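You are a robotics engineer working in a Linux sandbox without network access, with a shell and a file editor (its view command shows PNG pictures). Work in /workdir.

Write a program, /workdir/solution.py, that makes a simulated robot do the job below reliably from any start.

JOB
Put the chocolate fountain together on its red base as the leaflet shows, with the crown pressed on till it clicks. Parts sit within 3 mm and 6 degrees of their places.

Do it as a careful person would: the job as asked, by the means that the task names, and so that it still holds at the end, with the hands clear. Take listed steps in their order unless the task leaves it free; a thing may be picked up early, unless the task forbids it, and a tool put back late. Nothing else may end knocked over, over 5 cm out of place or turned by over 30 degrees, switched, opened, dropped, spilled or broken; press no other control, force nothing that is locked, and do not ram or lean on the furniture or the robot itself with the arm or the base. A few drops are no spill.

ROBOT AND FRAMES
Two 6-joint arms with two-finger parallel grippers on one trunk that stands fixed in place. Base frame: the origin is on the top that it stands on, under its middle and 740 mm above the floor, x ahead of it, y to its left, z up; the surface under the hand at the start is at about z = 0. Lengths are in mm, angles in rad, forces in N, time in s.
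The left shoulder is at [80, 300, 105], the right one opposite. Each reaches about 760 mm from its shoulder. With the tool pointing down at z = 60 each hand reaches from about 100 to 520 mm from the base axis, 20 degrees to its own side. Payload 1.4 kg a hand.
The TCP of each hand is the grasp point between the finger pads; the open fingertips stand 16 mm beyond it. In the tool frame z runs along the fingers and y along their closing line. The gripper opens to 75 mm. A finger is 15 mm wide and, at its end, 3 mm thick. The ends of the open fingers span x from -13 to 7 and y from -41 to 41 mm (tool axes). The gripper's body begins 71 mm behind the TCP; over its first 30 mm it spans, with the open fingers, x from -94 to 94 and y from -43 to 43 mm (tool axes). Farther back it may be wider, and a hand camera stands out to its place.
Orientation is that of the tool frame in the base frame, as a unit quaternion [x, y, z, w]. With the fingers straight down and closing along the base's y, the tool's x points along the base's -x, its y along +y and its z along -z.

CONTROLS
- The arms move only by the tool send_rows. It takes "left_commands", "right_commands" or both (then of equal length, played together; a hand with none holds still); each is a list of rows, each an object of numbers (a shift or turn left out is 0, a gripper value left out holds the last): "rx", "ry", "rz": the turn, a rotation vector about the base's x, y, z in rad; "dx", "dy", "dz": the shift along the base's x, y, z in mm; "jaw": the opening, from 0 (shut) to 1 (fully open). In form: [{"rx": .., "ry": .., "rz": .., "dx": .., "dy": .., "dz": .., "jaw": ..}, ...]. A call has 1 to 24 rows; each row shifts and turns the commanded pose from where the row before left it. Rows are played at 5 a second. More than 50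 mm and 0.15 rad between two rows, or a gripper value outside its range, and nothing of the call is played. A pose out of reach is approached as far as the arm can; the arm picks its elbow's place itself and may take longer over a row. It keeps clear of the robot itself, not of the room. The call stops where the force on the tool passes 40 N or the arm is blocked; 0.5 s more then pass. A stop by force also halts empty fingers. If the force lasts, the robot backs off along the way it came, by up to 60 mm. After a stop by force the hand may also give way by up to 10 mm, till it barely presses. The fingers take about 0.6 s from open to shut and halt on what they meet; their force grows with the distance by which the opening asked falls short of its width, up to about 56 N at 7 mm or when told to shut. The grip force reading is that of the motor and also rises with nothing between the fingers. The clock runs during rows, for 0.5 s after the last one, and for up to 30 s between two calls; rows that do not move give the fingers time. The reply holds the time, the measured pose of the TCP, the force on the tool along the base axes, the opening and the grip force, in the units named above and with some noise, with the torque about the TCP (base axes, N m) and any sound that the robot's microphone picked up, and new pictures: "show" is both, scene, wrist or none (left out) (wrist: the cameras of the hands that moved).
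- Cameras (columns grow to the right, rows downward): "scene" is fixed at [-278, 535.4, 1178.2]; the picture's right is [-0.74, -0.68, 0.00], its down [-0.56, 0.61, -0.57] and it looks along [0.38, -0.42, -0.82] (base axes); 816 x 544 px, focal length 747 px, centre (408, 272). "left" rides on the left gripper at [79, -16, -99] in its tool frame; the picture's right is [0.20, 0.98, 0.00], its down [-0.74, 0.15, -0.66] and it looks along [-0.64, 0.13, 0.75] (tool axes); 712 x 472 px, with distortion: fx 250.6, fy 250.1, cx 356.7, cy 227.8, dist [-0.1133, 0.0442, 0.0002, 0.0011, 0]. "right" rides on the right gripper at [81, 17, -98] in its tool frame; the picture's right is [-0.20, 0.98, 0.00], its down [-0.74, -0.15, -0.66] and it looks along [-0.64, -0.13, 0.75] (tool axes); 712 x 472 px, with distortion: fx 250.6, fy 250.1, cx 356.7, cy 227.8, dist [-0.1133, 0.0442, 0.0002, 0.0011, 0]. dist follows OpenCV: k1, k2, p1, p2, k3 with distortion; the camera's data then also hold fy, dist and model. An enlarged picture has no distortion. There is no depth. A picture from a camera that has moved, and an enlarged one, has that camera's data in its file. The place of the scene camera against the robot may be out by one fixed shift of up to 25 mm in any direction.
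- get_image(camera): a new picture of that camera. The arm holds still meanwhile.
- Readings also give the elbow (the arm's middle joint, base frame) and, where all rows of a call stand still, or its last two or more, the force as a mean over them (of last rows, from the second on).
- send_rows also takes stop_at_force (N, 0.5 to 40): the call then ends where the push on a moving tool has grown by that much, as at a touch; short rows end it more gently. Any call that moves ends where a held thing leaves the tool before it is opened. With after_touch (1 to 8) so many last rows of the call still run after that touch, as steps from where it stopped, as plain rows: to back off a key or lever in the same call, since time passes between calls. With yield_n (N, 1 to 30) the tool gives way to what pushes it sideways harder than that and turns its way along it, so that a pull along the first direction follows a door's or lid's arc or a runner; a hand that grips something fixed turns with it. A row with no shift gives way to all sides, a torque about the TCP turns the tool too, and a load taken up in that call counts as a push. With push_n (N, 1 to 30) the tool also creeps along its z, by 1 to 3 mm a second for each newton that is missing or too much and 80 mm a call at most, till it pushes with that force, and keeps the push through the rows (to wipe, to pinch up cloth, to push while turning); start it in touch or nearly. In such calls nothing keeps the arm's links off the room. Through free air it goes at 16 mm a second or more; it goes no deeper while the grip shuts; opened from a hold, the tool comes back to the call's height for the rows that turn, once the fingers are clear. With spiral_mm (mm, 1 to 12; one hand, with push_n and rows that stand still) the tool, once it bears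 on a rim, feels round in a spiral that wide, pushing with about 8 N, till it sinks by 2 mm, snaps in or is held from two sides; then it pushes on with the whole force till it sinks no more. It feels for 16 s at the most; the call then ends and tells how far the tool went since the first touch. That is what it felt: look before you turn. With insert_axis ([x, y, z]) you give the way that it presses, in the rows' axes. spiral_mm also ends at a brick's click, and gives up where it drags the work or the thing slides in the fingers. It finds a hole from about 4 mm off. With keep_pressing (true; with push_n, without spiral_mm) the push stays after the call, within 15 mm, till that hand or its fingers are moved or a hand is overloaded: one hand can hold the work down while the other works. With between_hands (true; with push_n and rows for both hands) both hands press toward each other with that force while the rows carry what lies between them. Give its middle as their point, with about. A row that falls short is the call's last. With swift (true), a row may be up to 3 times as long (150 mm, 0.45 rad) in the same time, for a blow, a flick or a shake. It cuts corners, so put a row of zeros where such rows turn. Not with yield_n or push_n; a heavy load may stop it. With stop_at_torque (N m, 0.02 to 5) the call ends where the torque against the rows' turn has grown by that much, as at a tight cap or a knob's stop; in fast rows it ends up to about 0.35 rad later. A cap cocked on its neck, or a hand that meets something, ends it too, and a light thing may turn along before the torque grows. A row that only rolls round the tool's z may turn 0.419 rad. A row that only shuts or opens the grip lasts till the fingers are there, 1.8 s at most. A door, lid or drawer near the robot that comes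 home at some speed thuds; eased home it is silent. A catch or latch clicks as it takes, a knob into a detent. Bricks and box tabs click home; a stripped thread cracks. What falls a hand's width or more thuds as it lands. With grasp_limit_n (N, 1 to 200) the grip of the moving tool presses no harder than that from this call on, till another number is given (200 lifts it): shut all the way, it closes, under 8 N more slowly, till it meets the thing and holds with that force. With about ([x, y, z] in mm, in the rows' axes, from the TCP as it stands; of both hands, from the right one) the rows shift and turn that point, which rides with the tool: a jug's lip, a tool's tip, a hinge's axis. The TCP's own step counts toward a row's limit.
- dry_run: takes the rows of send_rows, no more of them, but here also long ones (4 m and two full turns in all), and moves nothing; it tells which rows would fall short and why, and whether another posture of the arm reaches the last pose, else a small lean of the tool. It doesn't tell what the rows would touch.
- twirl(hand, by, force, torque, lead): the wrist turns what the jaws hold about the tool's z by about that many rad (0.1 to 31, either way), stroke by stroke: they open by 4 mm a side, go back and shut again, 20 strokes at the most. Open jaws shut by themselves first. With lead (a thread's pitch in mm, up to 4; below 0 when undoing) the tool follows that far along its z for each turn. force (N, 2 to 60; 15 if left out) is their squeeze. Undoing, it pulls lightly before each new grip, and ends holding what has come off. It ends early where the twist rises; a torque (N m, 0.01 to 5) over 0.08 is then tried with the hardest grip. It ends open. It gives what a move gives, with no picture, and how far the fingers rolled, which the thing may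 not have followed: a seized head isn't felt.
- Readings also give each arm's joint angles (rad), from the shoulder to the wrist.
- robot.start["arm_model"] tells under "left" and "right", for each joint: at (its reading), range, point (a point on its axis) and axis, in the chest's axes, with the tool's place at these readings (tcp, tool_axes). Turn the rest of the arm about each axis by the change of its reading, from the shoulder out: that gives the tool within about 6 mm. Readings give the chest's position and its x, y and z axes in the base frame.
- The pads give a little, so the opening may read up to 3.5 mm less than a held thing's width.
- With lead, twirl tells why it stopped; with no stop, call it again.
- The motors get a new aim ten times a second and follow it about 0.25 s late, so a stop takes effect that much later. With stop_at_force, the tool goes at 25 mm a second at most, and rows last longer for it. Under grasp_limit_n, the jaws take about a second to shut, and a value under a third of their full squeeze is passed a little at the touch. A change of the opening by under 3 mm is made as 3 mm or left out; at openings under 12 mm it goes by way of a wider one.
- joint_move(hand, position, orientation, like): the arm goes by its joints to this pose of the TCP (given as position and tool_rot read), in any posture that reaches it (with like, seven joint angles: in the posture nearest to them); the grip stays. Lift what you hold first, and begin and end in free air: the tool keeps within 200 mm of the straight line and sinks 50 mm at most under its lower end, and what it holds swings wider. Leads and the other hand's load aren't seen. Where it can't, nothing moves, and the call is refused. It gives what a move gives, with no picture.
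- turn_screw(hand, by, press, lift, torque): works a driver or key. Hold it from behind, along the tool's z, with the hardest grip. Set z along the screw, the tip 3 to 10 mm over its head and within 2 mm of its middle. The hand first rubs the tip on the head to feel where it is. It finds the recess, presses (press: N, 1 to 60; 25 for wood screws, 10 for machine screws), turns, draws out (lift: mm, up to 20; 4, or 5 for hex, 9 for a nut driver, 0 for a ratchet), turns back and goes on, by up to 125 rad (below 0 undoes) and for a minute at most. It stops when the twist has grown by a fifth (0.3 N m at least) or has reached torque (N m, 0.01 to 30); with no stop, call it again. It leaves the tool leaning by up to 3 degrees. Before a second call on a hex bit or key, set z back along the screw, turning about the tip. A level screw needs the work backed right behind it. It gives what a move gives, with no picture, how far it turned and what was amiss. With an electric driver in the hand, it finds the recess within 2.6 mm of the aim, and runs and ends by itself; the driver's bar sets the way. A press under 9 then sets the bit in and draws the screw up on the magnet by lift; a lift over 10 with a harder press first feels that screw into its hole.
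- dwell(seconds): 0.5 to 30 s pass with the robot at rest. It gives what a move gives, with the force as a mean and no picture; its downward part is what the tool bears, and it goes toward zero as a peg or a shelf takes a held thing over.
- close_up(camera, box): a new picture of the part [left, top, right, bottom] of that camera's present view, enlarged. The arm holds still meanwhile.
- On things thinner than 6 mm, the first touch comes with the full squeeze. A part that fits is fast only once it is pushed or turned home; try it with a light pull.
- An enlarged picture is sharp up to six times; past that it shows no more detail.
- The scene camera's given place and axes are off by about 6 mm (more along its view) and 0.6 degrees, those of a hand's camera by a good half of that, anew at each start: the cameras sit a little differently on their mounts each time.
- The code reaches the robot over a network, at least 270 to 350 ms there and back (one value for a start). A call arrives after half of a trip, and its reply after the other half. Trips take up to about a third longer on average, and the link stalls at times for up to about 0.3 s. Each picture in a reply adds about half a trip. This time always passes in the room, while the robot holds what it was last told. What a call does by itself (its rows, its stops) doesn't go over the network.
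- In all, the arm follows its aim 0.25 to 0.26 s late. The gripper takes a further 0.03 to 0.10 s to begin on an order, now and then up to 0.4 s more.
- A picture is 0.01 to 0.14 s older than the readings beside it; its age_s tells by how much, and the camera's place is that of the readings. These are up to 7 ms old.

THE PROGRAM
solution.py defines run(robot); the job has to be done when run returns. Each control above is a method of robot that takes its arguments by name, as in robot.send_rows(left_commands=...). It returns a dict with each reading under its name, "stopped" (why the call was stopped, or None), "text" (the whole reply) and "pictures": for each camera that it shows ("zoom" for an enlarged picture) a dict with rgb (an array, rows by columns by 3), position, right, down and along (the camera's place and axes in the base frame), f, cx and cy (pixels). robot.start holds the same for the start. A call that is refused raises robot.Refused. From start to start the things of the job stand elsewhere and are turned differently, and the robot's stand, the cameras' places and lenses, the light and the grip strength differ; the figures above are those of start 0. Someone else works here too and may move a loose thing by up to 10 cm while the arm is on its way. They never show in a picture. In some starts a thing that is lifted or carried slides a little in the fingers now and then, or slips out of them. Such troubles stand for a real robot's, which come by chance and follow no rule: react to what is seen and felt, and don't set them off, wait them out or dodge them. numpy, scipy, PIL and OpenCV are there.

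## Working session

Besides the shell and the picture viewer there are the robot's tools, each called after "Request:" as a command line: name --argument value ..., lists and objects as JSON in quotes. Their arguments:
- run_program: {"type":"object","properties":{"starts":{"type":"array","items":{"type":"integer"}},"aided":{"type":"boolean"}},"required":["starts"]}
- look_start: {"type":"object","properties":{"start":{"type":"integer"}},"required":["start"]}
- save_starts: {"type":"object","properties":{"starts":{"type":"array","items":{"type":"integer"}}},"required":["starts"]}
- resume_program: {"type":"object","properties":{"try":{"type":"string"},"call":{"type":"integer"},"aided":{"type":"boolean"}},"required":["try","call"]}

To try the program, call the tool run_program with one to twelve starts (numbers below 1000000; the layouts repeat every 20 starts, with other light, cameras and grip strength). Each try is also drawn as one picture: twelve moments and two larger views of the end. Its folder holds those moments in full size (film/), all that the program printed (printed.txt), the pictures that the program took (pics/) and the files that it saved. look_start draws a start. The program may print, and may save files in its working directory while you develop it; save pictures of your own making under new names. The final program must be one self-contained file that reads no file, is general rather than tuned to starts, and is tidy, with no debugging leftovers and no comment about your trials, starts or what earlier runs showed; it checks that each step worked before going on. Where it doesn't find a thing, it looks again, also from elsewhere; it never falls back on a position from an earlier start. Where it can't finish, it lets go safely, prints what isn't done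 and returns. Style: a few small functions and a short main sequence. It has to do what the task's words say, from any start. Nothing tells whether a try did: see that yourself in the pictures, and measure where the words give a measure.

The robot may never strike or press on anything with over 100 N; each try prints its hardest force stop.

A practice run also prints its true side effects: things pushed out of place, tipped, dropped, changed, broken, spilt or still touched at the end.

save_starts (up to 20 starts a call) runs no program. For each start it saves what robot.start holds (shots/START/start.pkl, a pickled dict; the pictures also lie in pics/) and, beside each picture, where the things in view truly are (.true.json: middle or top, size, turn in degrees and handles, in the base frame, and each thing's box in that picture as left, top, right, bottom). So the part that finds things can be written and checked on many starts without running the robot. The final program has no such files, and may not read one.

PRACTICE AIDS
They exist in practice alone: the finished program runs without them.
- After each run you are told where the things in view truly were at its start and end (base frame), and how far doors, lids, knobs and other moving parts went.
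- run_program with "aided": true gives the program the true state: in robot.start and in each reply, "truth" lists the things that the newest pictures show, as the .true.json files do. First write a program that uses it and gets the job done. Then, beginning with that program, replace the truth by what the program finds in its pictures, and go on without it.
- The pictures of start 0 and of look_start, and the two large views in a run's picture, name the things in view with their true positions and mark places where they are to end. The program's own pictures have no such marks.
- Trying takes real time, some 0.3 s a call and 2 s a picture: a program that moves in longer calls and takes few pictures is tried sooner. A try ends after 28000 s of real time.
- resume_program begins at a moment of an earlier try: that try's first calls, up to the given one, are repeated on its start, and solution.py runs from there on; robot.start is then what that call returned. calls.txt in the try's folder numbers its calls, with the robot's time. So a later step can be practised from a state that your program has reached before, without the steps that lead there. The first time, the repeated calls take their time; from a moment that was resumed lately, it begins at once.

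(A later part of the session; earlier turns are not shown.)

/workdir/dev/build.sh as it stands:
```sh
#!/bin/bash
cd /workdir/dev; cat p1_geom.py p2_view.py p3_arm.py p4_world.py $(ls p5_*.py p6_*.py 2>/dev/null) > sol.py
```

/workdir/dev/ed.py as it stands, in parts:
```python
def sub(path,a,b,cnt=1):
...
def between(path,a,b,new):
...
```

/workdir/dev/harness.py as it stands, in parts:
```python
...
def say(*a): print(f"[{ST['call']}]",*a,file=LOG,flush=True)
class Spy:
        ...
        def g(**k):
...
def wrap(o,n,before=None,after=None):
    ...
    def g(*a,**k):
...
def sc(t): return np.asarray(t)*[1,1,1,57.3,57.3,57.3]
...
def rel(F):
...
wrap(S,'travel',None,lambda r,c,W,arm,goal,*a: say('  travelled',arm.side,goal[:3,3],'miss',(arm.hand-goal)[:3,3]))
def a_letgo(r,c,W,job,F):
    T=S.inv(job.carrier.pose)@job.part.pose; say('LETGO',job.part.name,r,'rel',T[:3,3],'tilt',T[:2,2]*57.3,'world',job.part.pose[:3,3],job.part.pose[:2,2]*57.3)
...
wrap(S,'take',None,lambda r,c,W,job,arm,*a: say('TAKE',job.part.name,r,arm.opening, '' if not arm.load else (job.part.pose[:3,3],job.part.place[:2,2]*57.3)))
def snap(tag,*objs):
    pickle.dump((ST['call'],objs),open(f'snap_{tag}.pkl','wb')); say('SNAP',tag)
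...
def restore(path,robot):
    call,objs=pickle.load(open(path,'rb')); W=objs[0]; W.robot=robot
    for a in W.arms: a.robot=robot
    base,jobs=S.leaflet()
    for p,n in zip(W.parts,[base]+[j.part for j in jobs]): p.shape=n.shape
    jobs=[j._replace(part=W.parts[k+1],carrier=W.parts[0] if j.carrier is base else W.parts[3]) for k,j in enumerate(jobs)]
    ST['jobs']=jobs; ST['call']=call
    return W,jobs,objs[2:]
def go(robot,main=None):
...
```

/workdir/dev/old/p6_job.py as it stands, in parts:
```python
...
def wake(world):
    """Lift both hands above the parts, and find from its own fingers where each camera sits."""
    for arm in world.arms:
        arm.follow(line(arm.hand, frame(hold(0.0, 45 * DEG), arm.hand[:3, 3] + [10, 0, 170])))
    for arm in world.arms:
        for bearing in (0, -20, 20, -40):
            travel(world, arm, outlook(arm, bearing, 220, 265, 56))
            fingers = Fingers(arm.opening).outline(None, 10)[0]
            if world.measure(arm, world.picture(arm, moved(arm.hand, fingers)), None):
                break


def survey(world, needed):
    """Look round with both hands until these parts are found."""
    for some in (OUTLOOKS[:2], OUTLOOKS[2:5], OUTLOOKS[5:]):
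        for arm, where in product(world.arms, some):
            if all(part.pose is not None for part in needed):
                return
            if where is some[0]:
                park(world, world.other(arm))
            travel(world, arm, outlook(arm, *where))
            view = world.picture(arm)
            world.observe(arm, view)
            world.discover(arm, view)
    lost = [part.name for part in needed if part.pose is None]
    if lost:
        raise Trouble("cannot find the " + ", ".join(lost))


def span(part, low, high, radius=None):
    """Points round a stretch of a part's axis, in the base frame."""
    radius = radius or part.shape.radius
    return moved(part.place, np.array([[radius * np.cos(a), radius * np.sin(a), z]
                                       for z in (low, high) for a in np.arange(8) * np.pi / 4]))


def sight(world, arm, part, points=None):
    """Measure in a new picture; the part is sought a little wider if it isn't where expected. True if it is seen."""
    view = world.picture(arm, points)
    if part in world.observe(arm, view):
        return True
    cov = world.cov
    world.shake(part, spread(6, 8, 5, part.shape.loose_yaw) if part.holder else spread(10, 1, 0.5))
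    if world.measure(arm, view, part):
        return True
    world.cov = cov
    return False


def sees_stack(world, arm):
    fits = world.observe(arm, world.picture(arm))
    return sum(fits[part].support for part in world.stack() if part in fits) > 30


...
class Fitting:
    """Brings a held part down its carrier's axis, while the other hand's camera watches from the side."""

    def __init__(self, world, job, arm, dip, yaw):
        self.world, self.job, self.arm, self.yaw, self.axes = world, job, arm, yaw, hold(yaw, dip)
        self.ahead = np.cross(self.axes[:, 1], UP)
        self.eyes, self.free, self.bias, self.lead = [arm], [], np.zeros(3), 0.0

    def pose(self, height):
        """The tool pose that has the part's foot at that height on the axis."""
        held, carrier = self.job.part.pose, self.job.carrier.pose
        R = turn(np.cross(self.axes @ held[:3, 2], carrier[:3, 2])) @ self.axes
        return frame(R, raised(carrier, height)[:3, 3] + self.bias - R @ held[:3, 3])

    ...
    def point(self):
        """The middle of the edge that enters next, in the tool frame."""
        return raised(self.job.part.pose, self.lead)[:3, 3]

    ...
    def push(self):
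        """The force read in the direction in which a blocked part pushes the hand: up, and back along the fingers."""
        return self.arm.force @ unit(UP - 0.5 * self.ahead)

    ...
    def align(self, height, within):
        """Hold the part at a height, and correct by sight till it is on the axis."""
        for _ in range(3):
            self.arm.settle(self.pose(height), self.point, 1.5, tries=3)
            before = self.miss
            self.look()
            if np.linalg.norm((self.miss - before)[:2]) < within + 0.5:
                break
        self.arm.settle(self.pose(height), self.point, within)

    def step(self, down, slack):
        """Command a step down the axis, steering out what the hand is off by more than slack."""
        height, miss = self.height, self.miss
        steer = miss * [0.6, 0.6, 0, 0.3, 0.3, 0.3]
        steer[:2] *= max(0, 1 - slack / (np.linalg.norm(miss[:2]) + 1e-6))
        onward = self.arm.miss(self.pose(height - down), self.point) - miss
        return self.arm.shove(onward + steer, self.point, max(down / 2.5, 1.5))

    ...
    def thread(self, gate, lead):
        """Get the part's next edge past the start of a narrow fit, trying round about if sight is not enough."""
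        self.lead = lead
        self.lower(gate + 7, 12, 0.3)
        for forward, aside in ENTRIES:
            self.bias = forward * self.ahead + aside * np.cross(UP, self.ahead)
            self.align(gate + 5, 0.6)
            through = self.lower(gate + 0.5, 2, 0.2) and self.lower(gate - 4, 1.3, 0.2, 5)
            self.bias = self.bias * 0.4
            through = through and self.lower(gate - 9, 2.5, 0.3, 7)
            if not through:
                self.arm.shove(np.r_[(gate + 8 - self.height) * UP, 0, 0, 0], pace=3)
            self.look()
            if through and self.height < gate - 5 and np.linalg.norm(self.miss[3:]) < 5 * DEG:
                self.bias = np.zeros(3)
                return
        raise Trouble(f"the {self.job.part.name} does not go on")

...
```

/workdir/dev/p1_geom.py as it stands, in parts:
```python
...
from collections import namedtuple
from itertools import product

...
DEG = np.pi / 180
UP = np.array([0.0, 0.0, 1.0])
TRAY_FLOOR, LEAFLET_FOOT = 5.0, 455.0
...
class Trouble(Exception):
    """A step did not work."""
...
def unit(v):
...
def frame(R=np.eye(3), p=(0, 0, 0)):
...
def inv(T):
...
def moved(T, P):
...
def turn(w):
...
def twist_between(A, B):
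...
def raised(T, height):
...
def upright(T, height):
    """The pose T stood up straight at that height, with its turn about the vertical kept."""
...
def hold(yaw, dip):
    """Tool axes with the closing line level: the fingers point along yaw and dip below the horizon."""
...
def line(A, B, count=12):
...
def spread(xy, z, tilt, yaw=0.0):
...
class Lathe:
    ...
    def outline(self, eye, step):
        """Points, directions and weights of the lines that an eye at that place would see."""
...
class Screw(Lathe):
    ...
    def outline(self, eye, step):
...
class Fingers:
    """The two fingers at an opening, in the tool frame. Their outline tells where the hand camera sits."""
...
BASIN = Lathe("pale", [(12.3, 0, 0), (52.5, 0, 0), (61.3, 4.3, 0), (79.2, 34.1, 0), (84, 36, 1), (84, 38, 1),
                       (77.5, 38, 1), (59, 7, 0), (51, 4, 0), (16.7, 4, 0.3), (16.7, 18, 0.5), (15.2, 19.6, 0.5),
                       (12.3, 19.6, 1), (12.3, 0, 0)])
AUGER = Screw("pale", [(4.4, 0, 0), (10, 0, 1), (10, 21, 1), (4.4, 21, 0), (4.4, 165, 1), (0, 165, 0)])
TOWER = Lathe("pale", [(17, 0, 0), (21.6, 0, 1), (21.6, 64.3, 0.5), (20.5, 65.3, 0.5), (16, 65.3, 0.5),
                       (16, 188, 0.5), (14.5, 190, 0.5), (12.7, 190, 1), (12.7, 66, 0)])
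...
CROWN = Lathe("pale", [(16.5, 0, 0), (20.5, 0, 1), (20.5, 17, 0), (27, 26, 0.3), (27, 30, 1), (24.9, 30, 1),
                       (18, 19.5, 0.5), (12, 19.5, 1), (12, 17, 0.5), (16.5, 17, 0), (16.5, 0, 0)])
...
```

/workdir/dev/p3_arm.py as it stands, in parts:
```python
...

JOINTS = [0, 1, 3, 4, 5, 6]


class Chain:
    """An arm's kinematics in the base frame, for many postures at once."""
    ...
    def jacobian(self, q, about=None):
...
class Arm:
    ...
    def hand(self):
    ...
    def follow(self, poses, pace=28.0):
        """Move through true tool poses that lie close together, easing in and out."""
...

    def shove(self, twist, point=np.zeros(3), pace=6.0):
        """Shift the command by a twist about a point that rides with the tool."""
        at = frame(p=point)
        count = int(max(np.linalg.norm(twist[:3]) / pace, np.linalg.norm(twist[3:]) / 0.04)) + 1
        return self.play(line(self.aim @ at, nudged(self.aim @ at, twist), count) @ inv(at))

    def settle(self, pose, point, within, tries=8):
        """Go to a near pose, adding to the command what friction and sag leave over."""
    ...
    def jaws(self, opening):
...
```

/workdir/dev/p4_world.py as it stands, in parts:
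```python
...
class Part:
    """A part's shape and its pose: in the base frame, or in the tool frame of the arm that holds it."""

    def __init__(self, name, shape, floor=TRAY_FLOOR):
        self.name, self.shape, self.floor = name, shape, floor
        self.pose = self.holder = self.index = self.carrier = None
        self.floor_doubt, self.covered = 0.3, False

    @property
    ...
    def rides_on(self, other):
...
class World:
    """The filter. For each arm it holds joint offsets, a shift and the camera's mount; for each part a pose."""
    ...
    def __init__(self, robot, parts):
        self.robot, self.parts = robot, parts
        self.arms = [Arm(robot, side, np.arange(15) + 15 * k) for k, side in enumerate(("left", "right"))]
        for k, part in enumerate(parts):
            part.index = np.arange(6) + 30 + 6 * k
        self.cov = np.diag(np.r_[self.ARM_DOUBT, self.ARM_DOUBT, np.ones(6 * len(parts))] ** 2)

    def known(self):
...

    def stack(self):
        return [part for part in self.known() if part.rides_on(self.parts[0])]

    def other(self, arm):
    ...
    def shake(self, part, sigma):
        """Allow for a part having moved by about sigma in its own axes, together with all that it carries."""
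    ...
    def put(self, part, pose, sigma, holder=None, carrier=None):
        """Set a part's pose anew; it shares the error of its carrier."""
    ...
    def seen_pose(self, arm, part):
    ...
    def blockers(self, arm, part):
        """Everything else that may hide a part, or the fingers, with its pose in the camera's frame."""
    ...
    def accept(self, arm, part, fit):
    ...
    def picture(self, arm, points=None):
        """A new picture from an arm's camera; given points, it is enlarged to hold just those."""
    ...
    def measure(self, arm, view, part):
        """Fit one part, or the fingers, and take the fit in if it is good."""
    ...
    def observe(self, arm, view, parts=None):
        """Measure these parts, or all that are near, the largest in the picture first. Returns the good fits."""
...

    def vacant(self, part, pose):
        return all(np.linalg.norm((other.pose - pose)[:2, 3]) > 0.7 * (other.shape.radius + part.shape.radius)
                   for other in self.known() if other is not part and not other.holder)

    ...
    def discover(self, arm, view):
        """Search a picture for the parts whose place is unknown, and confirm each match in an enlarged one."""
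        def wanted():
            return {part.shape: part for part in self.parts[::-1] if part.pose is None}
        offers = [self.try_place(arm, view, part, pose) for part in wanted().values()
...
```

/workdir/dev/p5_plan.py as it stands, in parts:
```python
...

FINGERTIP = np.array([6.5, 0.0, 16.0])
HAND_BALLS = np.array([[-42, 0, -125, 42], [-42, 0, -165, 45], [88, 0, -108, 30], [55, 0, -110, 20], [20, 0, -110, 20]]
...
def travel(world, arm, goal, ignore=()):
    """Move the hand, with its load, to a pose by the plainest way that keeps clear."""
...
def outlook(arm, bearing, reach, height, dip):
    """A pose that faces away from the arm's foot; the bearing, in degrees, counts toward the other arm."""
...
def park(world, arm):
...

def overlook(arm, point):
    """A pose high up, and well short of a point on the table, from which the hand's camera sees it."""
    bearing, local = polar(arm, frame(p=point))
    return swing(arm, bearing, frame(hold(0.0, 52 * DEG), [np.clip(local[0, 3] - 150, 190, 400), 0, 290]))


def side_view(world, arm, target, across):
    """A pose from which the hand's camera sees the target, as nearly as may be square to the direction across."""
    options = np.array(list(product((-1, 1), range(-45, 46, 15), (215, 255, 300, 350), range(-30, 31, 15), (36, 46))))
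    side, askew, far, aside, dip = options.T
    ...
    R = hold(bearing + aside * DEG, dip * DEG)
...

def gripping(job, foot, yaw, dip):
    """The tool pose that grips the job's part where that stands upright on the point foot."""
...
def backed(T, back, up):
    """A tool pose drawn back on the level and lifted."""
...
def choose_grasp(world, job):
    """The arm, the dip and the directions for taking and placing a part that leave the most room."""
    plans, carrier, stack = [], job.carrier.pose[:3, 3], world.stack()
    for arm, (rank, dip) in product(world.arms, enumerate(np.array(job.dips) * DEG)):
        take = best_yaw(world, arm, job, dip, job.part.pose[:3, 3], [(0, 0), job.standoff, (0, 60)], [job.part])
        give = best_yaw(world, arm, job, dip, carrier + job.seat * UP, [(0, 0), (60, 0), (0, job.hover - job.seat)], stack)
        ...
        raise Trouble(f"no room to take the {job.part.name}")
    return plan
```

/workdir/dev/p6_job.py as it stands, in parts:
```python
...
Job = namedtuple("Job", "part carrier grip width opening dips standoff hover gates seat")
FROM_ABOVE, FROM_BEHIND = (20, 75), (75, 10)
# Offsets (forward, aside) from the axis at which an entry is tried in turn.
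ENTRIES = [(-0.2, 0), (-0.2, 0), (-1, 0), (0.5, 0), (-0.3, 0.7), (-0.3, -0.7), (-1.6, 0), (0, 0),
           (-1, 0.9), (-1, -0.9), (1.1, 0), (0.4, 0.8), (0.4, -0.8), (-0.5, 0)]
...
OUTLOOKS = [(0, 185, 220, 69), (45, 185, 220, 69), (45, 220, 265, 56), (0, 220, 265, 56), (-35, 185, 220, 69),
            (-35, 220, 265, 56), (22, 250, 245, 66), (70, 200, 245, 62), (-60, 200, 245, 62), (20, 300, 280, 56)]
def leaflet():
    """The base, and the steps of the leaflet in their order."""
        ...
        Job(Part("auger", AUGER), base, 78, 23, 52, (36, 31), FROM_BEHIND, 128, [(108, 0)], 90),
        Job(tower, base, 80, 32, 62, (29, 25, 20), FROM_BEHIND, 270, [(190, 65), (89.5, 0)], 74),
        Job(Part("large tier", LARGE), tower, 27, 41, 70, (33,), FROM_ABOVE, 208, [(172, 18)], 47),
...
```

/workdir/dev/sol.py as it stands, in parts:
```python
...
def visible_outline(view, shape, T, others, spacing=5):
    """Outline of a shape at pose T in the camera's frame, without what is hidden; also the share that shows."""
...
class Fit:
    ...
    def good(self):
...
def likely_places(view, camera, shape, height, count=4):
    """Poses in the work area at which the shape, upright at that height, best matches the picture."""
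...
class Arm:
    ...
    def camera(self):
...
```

```bash
cd /workdir/dev; sed -i 's/\[(190, 65), (89.5, 0)\]/[(179, 65), (89.5, 0)]/' p6_job.py; cat >> p6_job.py <<'E'


def wake(world):
    """Lift both hands above the parts, and find from its own fingers where each camera sits."""
    for arm in world.arms:
        arm.follow(line(arm.hand, frame(hold(0.0, 45 * DEG), arm.hand[:3, 3] + [10, 0, 170])))
    for arm in world.arms:
        for bearing in (0, -20, 20, -40):
            travel(world, arm, outlook(arm, bearing, 220, 265, 56))
            fingers = Fingers(arm.opening).outline(None, 10)[0]
            if world.measure(arm, world.picture(arm, moved(arm.hand, fingers)), None):
                break


def outlooks(world):
    """Take the free hands from one outlook to the next, and give the picture from each."""
    for some in (OUTLOOKS[:2], OUTLOOKS[2:5], OUTLOOKS[5:]):
        for arm in world.arms:
            if not arm.load:
                park(world, world.other(arm))
                for where in some:
                    travel(world, arm, outlook(arm, *where))
                    yield arm, world.picture(arm)


def survey(world):
    """Look round until every part's place is known, or no outlook is left."""
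    for arm, view in outlooks(world) if world.missing() else []:
        world.observe(arm, view)
        world.discover(arm, view)
        if not world.missing():
            return


def span(part, low, high, radius=None):
    """Points round a stretch of a part's axis, in the base frame."""
    radius = radius or part.shape.radius
    return moved(part.place, np.array([[radius * np.cos(a), radius * np.sin(a), z]
                                       for z in (low, high) for a in np.arange(8) * np.pi / 4]))


def sight(world, arm, part, points=None):
    """Measure in a new picture; the part is sought a little wider if it isn't where expected. True if it is seen."""
    view = world.picture(arm, points)
    if part in world.observe(arm, view):
        return True
    if points is None:
        world.forget_absent(arm, view)
    sigma = spread(6, 8, 5, part.shape.loose_yaw) if part.holder or part.carrier else spread(10, 1, 0.5)
    return part.pose is not None and world.seek(arm, view, part, sigma)


def sees_stack(world, arm):
    view = world.picture(arm)
    fits = world.observe(arm, view)
    return sum(fits[part].support for part in world.stack() if part in fits) > 30 or world.find_stack(arm, view)


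def take(world, job, grasp):
    """Close in on a part, looking at each stage, and grip it."""
    part, arm = job.part, grasp.arm

    def stage(share):
        return backed(gripping(job, part.pose[:3, 3], grasp.take_yaw, grasp.dip), *(share * np.array(job.standoff)))

    park(world, world.other(arm))
    arm.jaws(job.opening)
    travel(world, arm, stage(1))
    for share in (1, 0.4, 0):
        arm.settle(stage(share), FINGERTIP, 4 if share else 1.5, tries=3)
        world.shake(part, spread(1.5, 0.1, 0.1, 0.1))
        retreat = stage(1)
        if not sight(world, arm, part, None if share == 1 else span(part, 0, job.grip + 30)):
            world.forget(part)
            arm.follow(line(arm.hand, retreat))
            raise Trouble(f"the {part.name} is not where it was")
    arm.settle(stage(0), FINGERTIP, 0.8)
    arm.jaws(0)
    if abs(arm.opening - job.width) > 7:
        arm.jaws(job.opening)
        arm.follow(line(arm.hand, retreat))
        raise Trouble(f"the fingers missed the {part.name}")
    part.origin = part.origin if part.carrier else part.pose
    world.put(part, inv(arm.hand) @ part.pose, spread(1.5, 1, 1.5, part.shape.loose_yaw / 3), holder=arm)
    arm.load, arm.least_opening = part, arm.opening - 6


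def check_hold(world, job):
    """See how the part sits in the fingers."""
    part = job.part
    world.shake(part, spread(0.7, 2, 1.5, part.shape.loose_yaw / 10))
    if not any(sight(world, part.holder, part, points) for points in (span(part, 0, job.grip + 25), None)):
        raise Trouble(f"the {part.name} is not seen in the fingers")


class Fitting:
    """Brings a held part down its carrier's axis, while the other hand's camera watches from the side."""

    def __init__(self, world, job, arm, dip, yaw):
        self.world, self.job, self.arm, self.yaw, self.axes = world, job, arm, yaw, hold(yaw, dip)
        self.ahead = np.cross(self.axes[:, 1], UP)
        self.eyes, self.free, self.bias, self.lead = [arm], [self.push], np.zeros(3), 0.0

    def pose(self, height):
        """The tool pose that has the part's foot at that height on the axis."""
        held, carrier = self.job.part.pose, self.job.carrier.pose
        R = turn(np.cross(self.axes @ held[:3, 2], carrier[:3, 2])) @ self.axes
        return frame(R, raised(carrier, height)[:3, 3] + self.bias - R @ held[:3, 3])

    @property
    def point(self):
        """The middle of the edge that enters next, in the tool frame."""
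        return raised(self.job.part.pose, self.lead)[:3, 3]

    @property
    def height(self):
        return (inv(self.job.carrier.pose) @ self.job.part.place)[2, 3]

    @property
    def near_axis(self):
        return np.linalg.norm((inv(self.job.carrier.pose) @ self.job.part.place)[:2, 3]) < 15

    @property
    def miss(self):
        return self.arm.miss(self.pose(self.height), self.point)

    @property
    def push(self):
        """The force read in the direction in which a blocked part pushes the hand: up, and back along the fingers."""
        return self.arm.force @ unit(UP - 0.5 * self.ahead)

    def approach(self):
        """Lift the part and carry it over its carrier."""
        world, job, arm = self.world, self.job, self.arm
        arm.shove(np.r_[40 * UP, 0, 0, 0], pace=4)
        check_hold(world, job)
        travel(world, arm, backed(self.pose(job.hover + 10), 45, 0))
        world.shake(world.base, spread(1.5, 0.1, 0.1))
        world.shake(job.carrier, spread(0.1, 0.1, 0.3 * (job.carrier is not world.base)))
        check_hold(world, job)
        if not sees_stack(world, arm) and not any(sees_stack(world, eye) for eye, _ in outlooks(world)):
            raise Trouble("the fountain is not to be seen")
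        if np.linalg.norm((self.pose(job.hover) - arm.hand)[:3, 3]) > 70:
            park(world, world.other(arm))
            travel(world, arm, self.pose(job.hover + 10))
        arm.settle(self.pose(job.hover), self.point, 2, tries=3)

    def watch(self):
        """Bring the other hand to where its camera sees the joint from the side."""
        world, watcher = self.world, self.world.other(self.arm)
        place = side_view(world, watcher, raised(self.job.carrier.pose, self.job.gates[-1][0])[:3, 3], self.yaw)
        if place is not None:
            watcher.jaws(75)
            travel(world, watcher, place)
            world.observe(watcher, world.picture(watcher))
            self.eyes.append(watcher)

    def look(self):
        """Measure the part against its carrier. Returns how far that shifted it sideways."""
        world, job, height, before = self.world, self.job, self.height, self.miss
        world.shake(job.part, spread(0.5, 1, 0.8, job.part.shape.loose_yaw / 10))
        points = np.vstack([span(job.part, 0, min(job.part.shape.height, 110)), span(job.carrier, height - 55, height, 25)])
        if not any([sight(world, eye, job.part, points) for eye in self.eyes]):
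            check_hold(world, job)
        return np.linalg.norm((self.miss - before)[:2])

    def align(self, height):
        """Hold the part at a height, and correct by sight till it is on the axis."""
        for _ in range(3):
            self.arm.settle(self.pose(height), self.point, 1.2, tries=3)
            if self.look() < 1.1:
                break
        self.arm.settle(self.pose(height), self.point, 0.6, tries=6)

    def step(self, down, slack):
        """Command a step down the axis, steering out what the hand is off by more than slack."""
        height, miss = self.height, self.miss
        steer = miss * [0.5, 0.5, 0, 0.3, 0.3, 0.3]
        steer[:2] *= max(0, 1 - slack / (np.linalg.norm(miss[:2]) + 1e-6))
        onward = self.arm.miss(self.pose(height - down), self.point) - miss
        return self.arm.shove(onward + steer, self.point, max(abs(down) / 2.5, 1.7))

    def lower(self, end, step, slack, limit=9):
        """Go down step by step to a height (True), or till the part lags behind or pushes back (False)."""
        owed = 0.0
        for _ in range(60):
            height = self.height
            if height < end + 0.8:
                return True
            down = np.clip(height - end, 1.6, step)
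            if self.step(down, slack):
                break
            gained = height - self.height
            if self.height > self.job.gates[0][0] - 1 or gained > 8:
                self.free.append(self.push)
            owed = 0 if gained > 0.5 * down else owed + down - gained
            if owed > 6 or self.push - np.median(self.free[-5:]) > limit * (1 if gained < 0.7 * down else 1.6):
                break
        return False

    def thread(self, gate, lead):
        """Get the part's next edge past the start of a narrow fit, trying round about if sight is not enough.

        A blocked wrist gives way forward, so on the base, which stands firm, the tries begin behind the axis."""
        arm, self.lead = self.arm, lead
        self.lower(gate + 7, 12, 0.3)
        for forward, aside in ENTRIES:
            forward -= 0.7 * (self.job.carrier is self.world.base)
            self.bias = forward * self.ahead + aside * np.cross(UP, self.ahead)
            self.align(gate + 5)
            start = arm.aim
            through = self.lower(gate + 0.5, 2.2, 0.2) and self.lower(gate - 4, 1.6, 0.2, 5)
            self.bias = np.zeros(3)
            if through and self.lower(gate - 9, 2.5, 0.3, 7):
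                self.look()
                if self.height < gate - 5 and np.linalg.norm(self.miss[3:]) < 5 * DEG:
                    return
            arm.shove(twist_between(arm.aim, start) + np.r_[6 * UP, 0, 0, 0], pace=3)
        raise Trouble(f"the {self.job.part.name} does not go on")

    def sink(self, end):
        """Lower the threaded part to a height; where it binds, ease off and straighten it."""
        for _ in range(4):
            if self.lower(end + 8, 10, 0.6) and self.lower(end, 3, 0.6, 6) or self.height < end + 3:
                return
            self.arm.shove(np.r_[6 * UP, 0, 0, 0])
            self.look()
            self.arm.settle(self.pose(self.height), self.point, 0.8, tries=3)

    def press(self):
        """Push the part straight down, harder and harder, until it clicks; then take the push off."""
        arm, clicks, eased = self.arm, self.arm.clicks, self.arm.aim
        touch, total = self.pose(self.height), np.zeros(6)
        for _ in range(16):
            more = arm.giving(-3 * UP, self.point)
            steer = (arm.miss(touch, self.point) + UNSEEN_FLEX * total) * [0.7, 0.7, 0, 0.5, 0.5, 0.5]
            total += more
            if arm.shove(more + steer, self.point, 3) or arm.clicks > clicks or np.linalg.norm(arm.force) > 36:
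                break
        self.job.part.clicked |= arm.clicks > clicks
        arm.shove(twist_between(arm.aim, eased) - np.r_[3 * self.job.part.clicked * UP, 0, 0, 0])

    def withdraw(self):
        """Raise the part along the axis till it is free of its carrier."""
        self.bias = np.zeros(3)
        for _ in range(30):
            if not self.near_axis or self.height > self.job.hover - 3 or self.step(-10, 0.6):
                break


def put_on(fitting):
    """Thread the held part on and bring it to its seat."""
    job = fitting.job
    if not fitting.near_axis:
        fitting.approach()
    fitting.watch()
    fitting.look()
    for gate, lead in job.gates:
        if fitting.height > gate - 5:
            fitting.thread(gate, lead)
    fitting.sink(job.seat + SNAP * (job.part.shape is CROWN))
    if job.part.shape is CROWN:
        fitting.press()


def let_go(job, arm):
    """Open the fingers and draw the hand back."""
    arm.load = None
    arm.jaws(job.opening)
    arm.follow(line(arm.hand, backed(arm.hand, *(FROM_ABOVE if job.part.shape is BASIN else (50, 14)))), pace=10)


def leave(fitting):
    """Let go, and see where on its carrier the part has come to rest."""
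    world, job, part = fitting.world, fitting.job, fitting.job.part
    heights = [job.seat] + [fitting.height] * bool(fitting.height > job.seat + 8)
    axes = upright(part.place, 0)[:3, :3]
    let_go(job, fitting.arm)
    for height in heights:
        seat = frame(axes, raised(job.carrier.pose, height)[:3, 3])
        world.put(part, seat, spread(0.5, 3, 1.2, part.shape.loose_yaw / 2), carrier=job.carrier)
        if any([sight(world, eye, part, span(part, -25, min(part.shape.height, 120))) for eye in fitting.eyes[::-1]]):
            return
    world.forget(part)


def put_back(fitting, grasp):
    """Set the held part down where it was taken from."""
    world, job, part = fitting.world, fitting.job, fitting.job.part
    spot = Part("its old place", part.shape, pose=upright(part.origin, part.origin[2, 3]))
    down = Fitting(world, job._replace(carrier=spot, gates=[(8, 0)]), grasp.arm, grasp.dip, grasp.take_yaw)
    fitting.withdraw()
    park(world, world.other(grasp.arm))
    travel(world, grasp.arm, down.pose(40))
    grasp.arm.settle(down.pose(30), down.point, 1.5)
    down.lower(8, 10, 0.6) and down.lower(0, 2.5, 0.6, 5)
    world.put(part, upright(part.place, spot.pose[2, 3]), spread(3, 1, 0.2, part.shape.loose_yaw))
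    let_go(job, grasp.arm)


def seated(job):
    part = job.part
    if part.carrier is None:
        return False
    sits = inv(job.carrier.pose) @ part.pose
    snapped = part.clicked or part.shape is not CROWN or sits[2, 3] < job.seat + 0.5
    return snapped and abs(sits[2, 3] - job.seat) < 2.5 and np.linalg.norm(sits[:2, 3]) < 3 and sits[2, 2] > np.cos(5 * DEG)


def attempt(world, job):
    """Take a part and put it on. Whatever happens, the hand is empty afterwards."""
    survey(world)
    for part in (world.base, job.part):
        if part.pose is None:
            raise Trouble(f"the {part.name} is not to be found")
    grasp = choose_grasp(world, job)
    take(world, job, grasp)
    fitting = Fitting(world, job, grasp.arm, grasp.dip, grasp.give_yaw)
    try:
        put_on(fitting)
    except Slipped as trouble:
        print(trouble)
    except Trouble:
        put_back(fitting, grasp)
        raise
    leave(fitting)


def assemble(world, job):
    """Do one step of the leaflet, going on from wherever a mishap leaves the part. Tells whether it is done."""
    for _ in range(6):
        try:
            attempt(world, job)
        except Trouble as trouble:
            print(trouble)
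            if job.part.holder:
                let_go(job, job.part.holder)
                world.forget(job.part)
        if seated(job):
            for part in world.stack():
                part.covered = part.shape is AUGER and job.part is not part
            return True
    return False


def run(robot):
    base, jobs = leaflet()
    world = World(robot, [base] + [job.part for job in jobs])
    try:
        wake(world)
        for job in jobs:
            if not assemble(world, job):
                break
        for arm in world.arms:
            park(world, arm)
    except (Trouble, robot.Refused) as trouble:
        print(trouble)
    undone = [job.part.name for job in jobs if not seated(job)]
    print("Not in place: " + ", ".join(undone) if undone else "The fountain is put together.")
E
python3 - <<'E'
from ed import *
sub('p6_job.py','FROM_ABOVE, FROM_BEHIND = (20, 75), (75, 10)\n','FROM_ABOVE, FROM_BEHIND = (20, 75), (75, 10)\nSNAP = 3.0  # how far above its seat the crown meets its catch\n')
sub('p3_arm.py','JOINTS = [0, 1, 3, 4, 5, 6]\n','''JOINTS = [0, 1, 3, 4, 5, 6]
STIFFNESS = np.array([2e5, 2e5, 2e5, 1e4, 1e4, 1e4])  # N mm per rad
UNSEEN_FLEX = 0.2  # the give that the readings don't show, as a share of the give that they do
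''')
sub('p3_arm.py','''    def shove(self,''','''    def giving(self, force, point):
        """The twist by which the command has to lead, for a point that rides with the tool to push with a force."""
        J = self.chain.jacobian(self.q, (self.reading @ frame(p=point))[:3, 3])[1]
        return J @ (force @ J[:3] / STIFFNESS)

    def shove(self,''')
sub('p4_world.py','''    def __init__(self, name, shape, floor=TRAY_FLOOR):
        self.name, self.shape, self.floor = name, shape, floor
        self.pose = self.holder = self.index = self.carrier = None
        self.floor_doubt, self.covered = 0.3, False
''','''    def __init__(self, name, shape, floor=TRAY_FLOOR, pose=None):
        self.name, self.shape, self.floor, self.pose = name, shape, floor, pose
        self.holder = self.index = self.carrier = self.origin = None
        self.floor_doubt, self.covered, self.clicked = 0.3, False, False
''')
sub('p4_world.py','self.robot, self.parts = robot, parts','self.robot, self.parts, self.base = robot, parts, parts[0]')
sub('p4_world.py','''    def stack(self):
        return [part for part in self.known() if part.rides_on(self.parts[0])]
''','''    def missing(self):
        return [part for part in self.parts if part.pose is None]

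    def stack(self):
        return [part for part in self.known() if part.rides_on(self.base)]

    def forget(self, part):
        """A part has gone from where it was; it may now be on the tray or on the table beside it."""
        part.pose = part.holder = part.carrier = None
        part.floor, part.floor_doubt = TRAY_FLOOR / 2, TRAY_FLOOR / 2
''')
sub('p4_world.py','''    def vacant(self''','''    def seek(self, arm, view, part, sigma):
        """Measure a part that may have moved by about sigma. Nothing changes unless it is found."""
        cov = self.cov
        self.shake(part, sigma)
        found = self.measure(arm, view, part)
        self.cov = self.cov if found else cov
        return bool(found)

    def forget_absent(self, arm, view, seen):
        """Forget the loose parts that should be in plain view, but aren't among those seen nor close by."""
        for part in self.known():
            T = self.seen_pose(arm, part)
            loose = not (part in seen or part.holder or part.rides_on(self.base)) and np.linalg.norm(T[:3, 3]) < 330
            if loose and visible_outline(view, part.shape, T, self.blockers(arm, part))[1] > 0.8:
                if not self.seek(arm, view, part, spread(8, 1, 0.5, part.shape.loose_yaw)):
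                    self.forget(part)

    def find_stack(self, arm, view):
        """Search a picture for a fountain that has been moved, by its basin or else its bare base."""
        stack = self.stack()
        probe, poses, cov = stack[:2][-1], [part.pose for part in stack], self.cov
        for pose in likely_places(view, arm.camera, probe.shape, probe.pose[2, 3]):
            shift = frame(p=(pose - probe.pose)[:3, 3])
            for part in stack:
                part.pose = shift @ part.pose
            self.shake(self.base, spread(10, 0.3, 0.1))
            fit = self.fit(arm, view, probe)
            if fit and fit.good() and fit.likeness > 0.45:
                self.accept(arm, probe, fit)
                return True
            self.cov = cov
            for part, old in zip(stack, poses):
                part.pose = old
        return False

    def vacant(self''')
sub('p4_world.py','''            return {part.shape: part for part in self.parts[::-1] if part.pose is None}''','''            return {part.shape: part for part in self.missing()[::-1]}''')
sub('p6_job.py','''    if part in world.observe(arm, view):
        return True
    if points is None:
        world.forget_absent(arm, view)
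    sigma = spread(6, 8, 5, part.shape.loose_yaw) if part.holder or part.carrier else spread(10, 1, 0.5)
    return part.pose is not None and world.seek(arm, view, part, sigma)
''','''    seen = world.observe(arm, view)
    if points is None:
        world.forget_absent(arm, view, [part, *seen])
    sigma = spread(6, 8, 5, part.shape.loose_yaw) if part.holder or part.carrier else spread(10, 1, 0.5)
    return part in seen or world.seek(arm, view, part, sigma)
''')
sub('p6_job.py','''        world.observe(arm, view)
        world.discover(arm, view)''','''        world.forget_absent(arm, view, world.observe(arm, view))
        world.discover(arm, view)''')
sub('p6_job.py','''def sees_stack(world, arm):
    view = world.picture(arm)
''','''def sees_stack(world, arm, view):
''')
sub('p6_job.py','''        if not sees_stack(world, arm) and not any(sees_stack(world, eye) for eye, _ in outlooks(world)):
''','''        if not any(sees_stack(world, *look) for look in chain([(arm, world.picture(arm))], outlooks(world))):
''')
sub('p6_job.py','''        if np.linalg.norm((self.pose(job.hover) - arm.hand)[:3, 3]) > 70:''','''        if np.linalg.norm((self.pose(job.hover) - arm.hand)[:3, 3]) > 70:''')
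sub('p1_geom.py','from itertools import product','from itertools import chain, product')
between('p5_plan.py','def overlook','def side_view','')
sub('p5_plan.py','FINGERTIP = np','Grasp = namedtuple("Grasp", "arm dip take_yaw give_yaw")\nFINGERTIP = np')
sub('p5_plan.py','''[(0, 0), job.standoff, (0, 60)], [job.part])''','''[(0, 0), job.standoff, (0, 60)], beside)''')
sub('p5_plan.py','''    plans, carrier, stack = [], job.carrier.pose[:3, 3], world.stack()
''','''    plans, carrier, stack = [], job.carrier.pose[:3, 3], world.stack()
    beside = stack if job.part.carrier else [job.part]
''')
sub('p5_plan.py','''    return plan''','''    arm, dip, take_yaw, give_yaw = plan
    return Grasp(arm, dip, take_yaw, take_yaw if job.part.carrier else give_yaw)''')
E
cat ed.py; grep -n "def side_view" -B3 p5_plan.py; bash build.sh; python3 -c "import sol"
```

```text
def sub(path,a,b,cnt=1):
    s=open(path).read(); assert a in s,(path,a); open(path,'w').write(s.replace(a,b,cnt))
def between(path,a,b,new):
    s=open(path).read(); i=s.index(a); j=s.index(b,i) if b else len(s); open(path,'w').write(s[:i]+new+s[j:])
98-        travel(world, arm, goal)
99-
100-
101:def side_view(world, arm, target, across):
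```

```bash
cd /workdir/dev; python3 - <<'E'
from ed import *
between('p6_job.py','def let_go','def seated','''def let_go(job, arm, way):
    """Open the fingers and draw the hand back and up."""
    arm.load = None
    arm.jaws(job.opening)
    arm.follow(line(arm.hand, backed(arm.hand, *way)), pace=10)


def leave(fitting):
    """Let go, and see where on its carrier the part has come to rest, if it has."""
    world, job, part = fitting.world, fitting.job, fitting.job.part
    heights = [job.seat, fitting.height][:1 + (fitting.height > job.seat + 8)] if fitting.near_axis else []
    axes = upright(part.place, 0)[:3, :3]
    let_go(job, fitting.arm, (50, 14) if heights and part.shape is not BASIN else job.standoff)
    for height in heights:
        seat = frame(axes, raised(job.carrier.pose, height)[:3, 3])
        world.put(part, seat, spread(0.5, 3, 1.2, part.shape.loose_yaw / 2), carrier=job.carrier)
        if any([sight(world, eye, part, span(part, -25, min(part.shape.height, 120))) for eye in fitting.eyes[::-1]]):
            return
    world.forget(part)


def put_back(fitting, grasp):
    """Set the held part down where it was taken from or, with no way there, on whatever is under it."""
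    world, job, part, arm = fitting.world, fitting.job, fitting.job.part, fitting.arm
    spot = Part("spot", part.shape, pose=upright(part.origin, part.origin[2, 3]))
    down = Fitting(world, job._replace(carrier=spot, gates=[(8, 0)]), arm, grasp.dip, grasp.take_yaw)
    try:
        fitting.withdraw()
        park(world, world.other(arm))
        travel(world, arm, down.pose(40))
        arm.settle(down.pose(30), down.point, 1.5)
    except Trouble:
        spot.pose, down.axes = upright(part.place, part.floor), arm.hand[:3, :3]
    if down.lower(8, 10, 0.6):
        down.lower(0, 2.5, 0.6, 5)
    world.put(part, upright(part.place, spot.pose[2, 3]), spread(3, 1, 0.2, part.shape.loose_yaw))
    let_go(job, arm, job.standoff)


''')
sub('p6_job.py','''                let_go(job, job.part.holder)
''','''                let_go(job, job.part.holder, job.standoff)
''')
sub('p6_job.py','''                part.covered = part.shape is AUGER and job.part is not part
''','''                part.covered |= part.shape is AUGER and job.part.shape is TOWER
''')
sub('p6_job.py','''    fitting.look()
    for gate''','''    fitting.look()
    fitting.arm.settle(fitting.pose(fitting.height), fitting.point, 1.5, tries=2)
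    for gate''')
between('harness.py','def a_letgo','def snap','''def a_letgo(r,c,F):
    job=F.job
    if job.part.pose is None: say('LEFT',job.part.name,'lost'); return
    T=S.inv(job.carrier.pose)@job.part.pose; say('LEFT',job.part.name,S.seated(job),'rel',T[:3,3],'tilt',T[:2,2]*57.3,'world',job.part.pose[:3,3],job.part.pose[:2,2]*57.3)
wrap(S,'leave',None,a_letgo)
wrap(S,'take',None,lambda r,c,W,job,g: say('TAKE',job.part.name,g.arm.opening,job.part.pose[:3,3],job.part.place[:2,2]*57.3))
wrap(S,'check_hold',None,lambda r,c,W,job: say(' HOLD',job.part.holder.opening,job.part.pose[:3,3],job.part.place[:3,3],job.part.place[:2,2]*57.3))
wrap(S,'put_back',lambda *a:say('PUTBACK'))
wrap(S.World,'forget',lambda W,p:say('FORGET',p.name,p.place[:3,3] if p.pose is not None else None))
wrap(S.World,'find_stack',None,lambda r,c,W,*a:say('FINDSTACK',r,W.base.pose[:3,3]))
wrap(S.World,'confirm',lambda W,*a:W.missing(),lambda r,c,W,*a:[say('FOUND',p.name,p.pose[:3,3]) for p in c if p.pose is not None])
def loud(*a): say('PRINT',*a); print(f"[{ST['call']}]",*a)
S.print=loud
''')
sub('harness.py',"    for p,n in zip(W.parts,","    W.base=W.parts[0]\n    for p in W.parts: p.__dict__.setdefault('clicked',False); p.__dict__.setdefault('origin',None)\n    for p,n in zip(W.parts,")
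E
bash build.sh; python3 -c "import sol"; sed -n '778,783p' /workdir/runs/012_start8/calls.txt | cut -c1-200; head -3 /workdir/runs/012_start8/calls.txt | cut -c1-200; wc -l /workdir/runs/012_start8/calls.txt; tail -3 /workdir/runs/012_start8/log.txt | cut -c1-200; cat /workdir/solution.py; ls -la --time-style=full-iso /workdir/runs/012_start8 /workdir/runs/011_start8| cut -c30-
```

```text
778 1156.7 s send_rows
779 1157.0 s close_up
780 1158.0 s close_up
781 1164.3 s send_rows
782 1166.1 s send_rows
783 1171.8 s send_rows
1 3.3 s send_rows
2 6.7 s send_rows
3 9.3 s send_rows
847 /workdir/runs/012_start8/calls.txt
    raise Trouble(f"the {job.part.name} is not seated")
sol.Trouble: the crown is not seated

import sys; sys.path.insert(0,'/workdir/dev')
import harness
from harness import S
def main(robot):
    W,jobs,_=harness.restore('/workdir/runs/011_start8/snap_3.pkl',robot)
    for job in jobs[2:]: S.assemble(W,job)
    for arm in W.arms: S.park(W,arm)
def run(robot): harness.go(robot,main)


 4096 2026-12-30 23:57:37.745360492 +0000 .
 4096 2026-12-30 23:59:40.389364284 +0000 ..
 4379 1970-01-01 00:00:00.000000000 +0000 calls.txt
 4096 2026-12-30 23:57:37.681360490 +0000 film
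31915 1970-01-01 00:00:00.000000000 +0000 film.png
54063 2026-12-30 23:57:17.241359858 +0000 log.txt
 4096 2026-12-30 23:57:17.068561857 +0000 pics
   53 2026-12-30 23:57:17.301359859 +0000 printed.txt
19861 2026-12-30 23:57:17.297359859 +0000 rec.pkl
65642 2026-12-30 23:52:10.705350380 +0000 snap_1.pkl
65643 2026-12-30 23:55:23.213356332 +0000 snap_2.pkl
65637 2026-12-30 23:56:46.827237542 +0000 snap_3.pkl
   95 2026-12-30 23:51:11.429939890 +0000 solution.py



 4096 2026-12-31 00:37:01.349433571 +0000 .
 4096 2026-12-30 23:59:40.389364284 +0000 ..
18456 1970-01-01 00:00:00.000000000 +0000 calls.txt
 4096 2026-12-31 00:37:01.145433565 +0000 film
67159 1970-01-01 00:00:00.000000000 +0000 film.png
08851 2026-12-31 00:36:32.077432666 +0000 log.txt
12288 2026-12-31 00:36:31.648407941 +0000 pics
   68 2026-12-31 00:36:32.149432669 +0000 printed.txt
37861 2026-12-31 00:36:32.149432669 +0000 rec.pkl
65671 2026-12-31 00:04:09.761372612 +0000 snap_3.pkl
65748 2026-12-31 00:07:59.342584531 +0000 snap_4.pkl
65752 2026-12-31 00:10:04.357383576 +0000 snap_5.pkl
65756 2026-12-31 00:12:28.601388036 +0000 snap_6.pkl
65760 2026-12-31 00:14:34.987108779 +0000 snap_7.pkl
65764 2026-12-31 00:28:42.261908778 +0000 snap_8.pkl
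65761 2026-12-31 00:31:12.714445030 +0000 snap_9.pkl
  293 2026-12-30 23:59:40.396931084 +0000 solution.py
```

```bash
cd /workdir; cat > solution.py <<'E'
import sys; sys.path.insert(0,'/workdir/dev')
import harness, numpy as np
from harness import S
G={}
harness.wrap(S.Fitting,'press',lambda F:G.update(F=F,k=0))
def spy(arm,force,point):
    F=G['F']; W=F.world; harness.say('   press',harness.rel(F),'rot',harness.sc(F.miss)[3:]); G['k']+=1
    if G['k']%3==1 and len(F.eyes)>1:
        eye=F.eyes[1]; cov=W.cov
        view=W.picture(eye,np.vstack([S.span(F.job.part,0,30),S.span(F.job.carrier,100,170,40)]))
        W.shake(F.job.part,S.spread(3,4,2)); W.shake(F.job.carrier,S.spread(0.5,0.5,1.5))
        for p in (W.parts[-1],W.parts[-2],W.parts[-3]):
            f=W.fit(eye,view,p)
            if f and f.quality: T=eye.camera@f.pose; H=S.turn(-F.yaw*S.UP); harness.say('      seen',p.name,H@(T[:3,3]-W.base.pose[:3,3]),(H@T[:3,2])[:2]*57.3)
        W.cov=cov
harness.wrap(S.Arm,'giving',spy)
def main(robot):
    W,jobs,_=harness.restore('/workdir/runs/012_start8/snap_9.pkl',robot)
    S.attempt(W,jobs[-1])
    for arm in W.arms: S.park(W,arm)
def run(robot): harness.go(robot,main)
E
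```

```text
(no output)
```

Request:
resume_program --try "012_start8" --call 780

```text
start 8: the program ran to its end; ended at 1270 s after 59 calls; force stops 1, the hardest at 42 N; side effects: none; picture: runs/013_start8/film.png
truly, at the start (base frame, mm): red fountain base middle [290.0, 100.0, 54.0], turned -90.0 degrees; steel fountain basin middle [318.0, 333.0, 24.0], turned -176.0 degrees; white spiral auger middle [375.0, -140.0, 88.0], turned 180.0 degrees; cream fountain tower middle [375.0, -63.0, 100.0], turned -180.0 degrees; large steel tier middle [260.0, -253.0, 22.0], turned -180.0 degrees; red spacer sleeve middle [375.0, -215.0, 20.0], turned -180.0 degrees; middle steel tier middle [258.0, -100.0, 22.0], turned -180.0 degrees; red spacer sleeve middle [375.0, -288.0, 20.0], turned 180.0 degrees; small steel tier middle [362.0, 496.0, 22.0], turned -176.0 degrees; cream fountain crown middle [248.0, 489.0, 20.0], turned -176.0 degrees; brown basin tray middle [314.0, 393.0, 7.0], turned -176.0 degrees; brown tower tray middle [300.0, -175.0, 12.0], turned -180.0 degrees; fountain leaflet middle [563.0, 124.0, 133.0], turned -91.0 degrees
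truly, at the end (base frame, mm): red fountain base middle [291.0, 99.0, 54.0], turned -91.0 degrees; steel fountain basin middle [290.0, 100.0, 89.0], turned 147.0 degrees; cream fountain tower middle [291.0, 100.0, 169.0], turned -166.0 degrees; large steel tier middle [290.0, 100.0, 138.0], turned -93.0 degrees; middle steel tier middle [290.0, 99.0, 184.0], turned -164.0 degrees; small steel tier middle [291.0, 99.0, 230.0], turned 99.0 degrees; cream fountain crown middle [291.0, 100.0, 264.0], turned 96.0 degrees; brown basin tray middle [314.0, 393.0, 7.0], turned -176.0 degrees; brown tower tray middle [300.0, -175.0, 12.0], turned -180.0 degrees
real 282 cpu 9 pics 18
```

```bash
cd /workdir; grep -v " fit " runs/013_start8/log.txt | grep -v travelled | cut -c1-170 | tail -60
```

```text
[780] plan crown left [ 52.   45.4 -40. ] [250.6 493.6   5.1]
[782]   jaws left (75,) -> 75.0 0.1
[790]   jaws left (0,) -> 51.7 54.5
[790] TAKE crown 51.7 [21.9  1.1 28.3] [ 0.1 -0.1]
[792]  HOLD 51.7 [20.8  0.2 29.4] [253.4 496.1  43.7] [-0.4 -0.6]
[795]  HOLD 51.7 [20.6  0.2 29.7] [258.3 131.9 295.1] [-0.3  0.4]
[798]   side view right [129.5 -91.5 295.2] far 255 angle 90
[798]   jaws right (75,) -> 74.8 0.0
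[802]   look h 207.0 off [3.  0.6] tilt [-0.   0.2] -> h 207.3 off [ 3.2 -0.1] tilt [-0.   0.1]  
[804]      step h 197.2 off [-2.1 -0.3] tilt [0.5 0.1] lag [-3.3 -1.  -1.1] F [2.  0.2 2.6]
[804]   lowered (197, 12, 0.3) True h 197.2 off [-2.1 -0.3] tilt [0.5 0.1] lag [-3.3 -1.  -1.1] F [2.  0.2 2.6]
[807]   look h 195.4 off [-1.  -0.3] tilt [0.5 0.1] -> h 195.4 off [-0.6 -0. ] tilt [0.6 0.1]  
[809]   aligned (195,) [-0.2  0.1 -0. ] h 195.4 off [-0.6  0.1] tilt [ 0.4 -0.1] lag [-3.6 -0.1 -0.9] F [-0.2  0.4 -0.3]
[810]      step h 193.1 off [-0.8  0.2] tilt [ 0.1 -0.1] lag [-4.  -0.1 -1.1] F [2.9 0.2 3.9]
[811]      step h 190.8 off [-0.1 -0. ] tilt [ 0.1 -0. ] lag [-3.5 -0.2 -1.1] F [ 2.4 -0.6  3.5]
[811]   lowered (190.5, 2.2, 0.2) True h 190.8 off [-0.1 -0. ] tilt [ 0.1 -0. ] lag [-3.5 -0.2 -1.1] F [ 2.4 -0.6  3.5]
[812]      step h 189.3 off [-0.8 -0.3] tilt [0.2 0. ] lag [-4.1 -0.4 -1. ] F [ 2.4 -0.6  3.2]
[813]      step h 187.6 off [-0.2 -0.3] tilt [0.2 0. ] lag [-3.6 -0.5 -1.1] F [ 3.1 -0.6  2.3]
[814]      step h 185.5 off [-0.5  0.1] tilt [0.2 0.1] lag [-3.9 -0.1 -1.6] F [ 2.2 -0.5  3.3]
[814]   lowered (186, 1.6, 0.2, 5) True h 185.5 off [-0.5  0.1] tilt [0.2 0.1] lag [-3.9 -0.1 -1.6] F [ 2.2 -0.5  3.3]
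[815]      step h 183.8 off [0.3 0.3] tilt [0.2 0.1] lag [-3.2  0.1 -0.8] F [3.1 0.1 2.8]
[816]      step h 180.6 off [0.1 0.3] tilt [ 0.3 -0. ] lag [-3.2  0.1 -1.5] F [2.9 0.2 3. ]
[816]   lowered (181, 2.5, 0.3, 7) True h 180.6 off [0.1 0.3] tilt [ 0.3 -0. ] lag [-3.2  0.1 -1.5] F [2.9 0.2 3. ]
[818]   look h 180.6 off [0.1 0.3] tilt [ 0.3 -0. ] -> h 180.7 off [0.6 0.6] tilt [0.3 0. ]  
[818]   lowered (184.0, 10, 0.6) True h 180.7 off [0.6 0.6] tilt [0.3 0. ] lag [-2.6  0.1 -1.3] F [2.9 0.2 3. ]
[819]      step h 178.3 off [ 0.  -1.1] tilt [-0.3  0.1] lag [-3.4 -1.4 -0.8] F [2.6 1.  2.7]
[820]      step h 176.4 off [ 0.1 -0.5] tilt [-0.6  0.1] lag [-3.6 -1.1 -0.5] F [1.7 0.9 4.5]
[820]   lowered (176.0, 3, 0.6, 6) True h 176.4 off [ 0.1 -0.5] tilt [-0.6  0.1] lag [-3.6 -1.1 -0.5] F [1.7 0.9 4.5]
[820]    press h 176.4 off [ 0.1 -0.5] tilt [-0.6  0.1] lag [-3.6 -1.1 -0.5] F [1.7 0.9 4.5] rot [0.4 0.5 0.1]
[821]       seen crown [ -0.2   0.3 250.2] [-0.6  0.1]
[821]       seen small tier [ -0.4  -0.5 212.7] [-0.  0.]
[822]    press h 175.8 off [0.1 0.9] tilt [ 0.1 -0. ] lag [ 3.3 -0.4  5. ] F [-2.1 -1.7 -0.3] rot [-0.1 -0.1 -0.1]
[823]    press h 175.0 off [-0.   0.9] tilt [ 0.1 -0.1] lag [10.6 -0.3 10. ] F [ 1.1 -0.8  9.6] rot [-0.2  0.   0. ]
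[824]    press h 174.0 off [-0.3  1.1] tilt [ 0.3 -0.2] lag [18.8 -0.1 14.9] F [-2.6 -0.9 12.8] rot [-0.3 -0.1 -0. ]
[825]       seen crown [  0.2   0.5 249.8] [-0.1 -0.2]
[825]       seen small tier [ -0.1  -0.6 212.7] [0. 0.]
[825]       seen second sleeve [ -0.5  -0.2 200. ] [0.1 0. ]
[826] TEXT heard: snap
[826]    press h 170.0 off [-2.   0.8] tilt [ 1.1 -0.3] lag [26.7 -0.3 17. ] F [-0.3 -0.5 13.9] rot [-0.9 -0.6  0.1]
[827]    press h 167.9 off [-2.7  1.3] tilt [ 1.1 -0.4] lag [34.9 -0.  20.6] F [ 1.5  0.1 17.7] rot [-1.  -0.6  0.1]
[828]    press h 166.0 off [-2.7  2.8] tilt [ 1.3 -0.5] lag [44.6  1.5 24.6] F [ 0.7 -0.6 24.4] rot [-1.2 -0.7 -0.2]
[829]       seen crown [ -0.5   0.6 248.7] [-0.  -0.2]
[829]       seen small tier [ -0.2  -1.1 212.6] [-0.  0.]
[829]       seen second sleeve [ -0.5  -0.9 200.2] [ 0.  -0.1]
[830]    press h 165.0 off [-2.6  2.5] tilt [ 0.9 -0.7] lag [54.8  2.3 29.5] F [-0.7  0.5 30.6] rot [-1.1 -0.2 -0.1]
[831] STOPPED stopped in row 5 (left hand): the force on the tool passed its limit at 42 N (the readings are from after the stop); the commanded pose is now the measured 
[833]   PRESS None h 174.8 off [8.9 1.2] tilt [-1.5  0. ] lag [ 4.7  0.7 -2.3] F [-0.9 -0.8 -0.4]
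[834]   jaws left (75,) -> 75.0 0.1
[837] LEFT crown False rel [  0.1  -0.4 175.2] tilt [-0.1  0.1] world [293.2 104.9 249.2] [-0.  -0.1]
```

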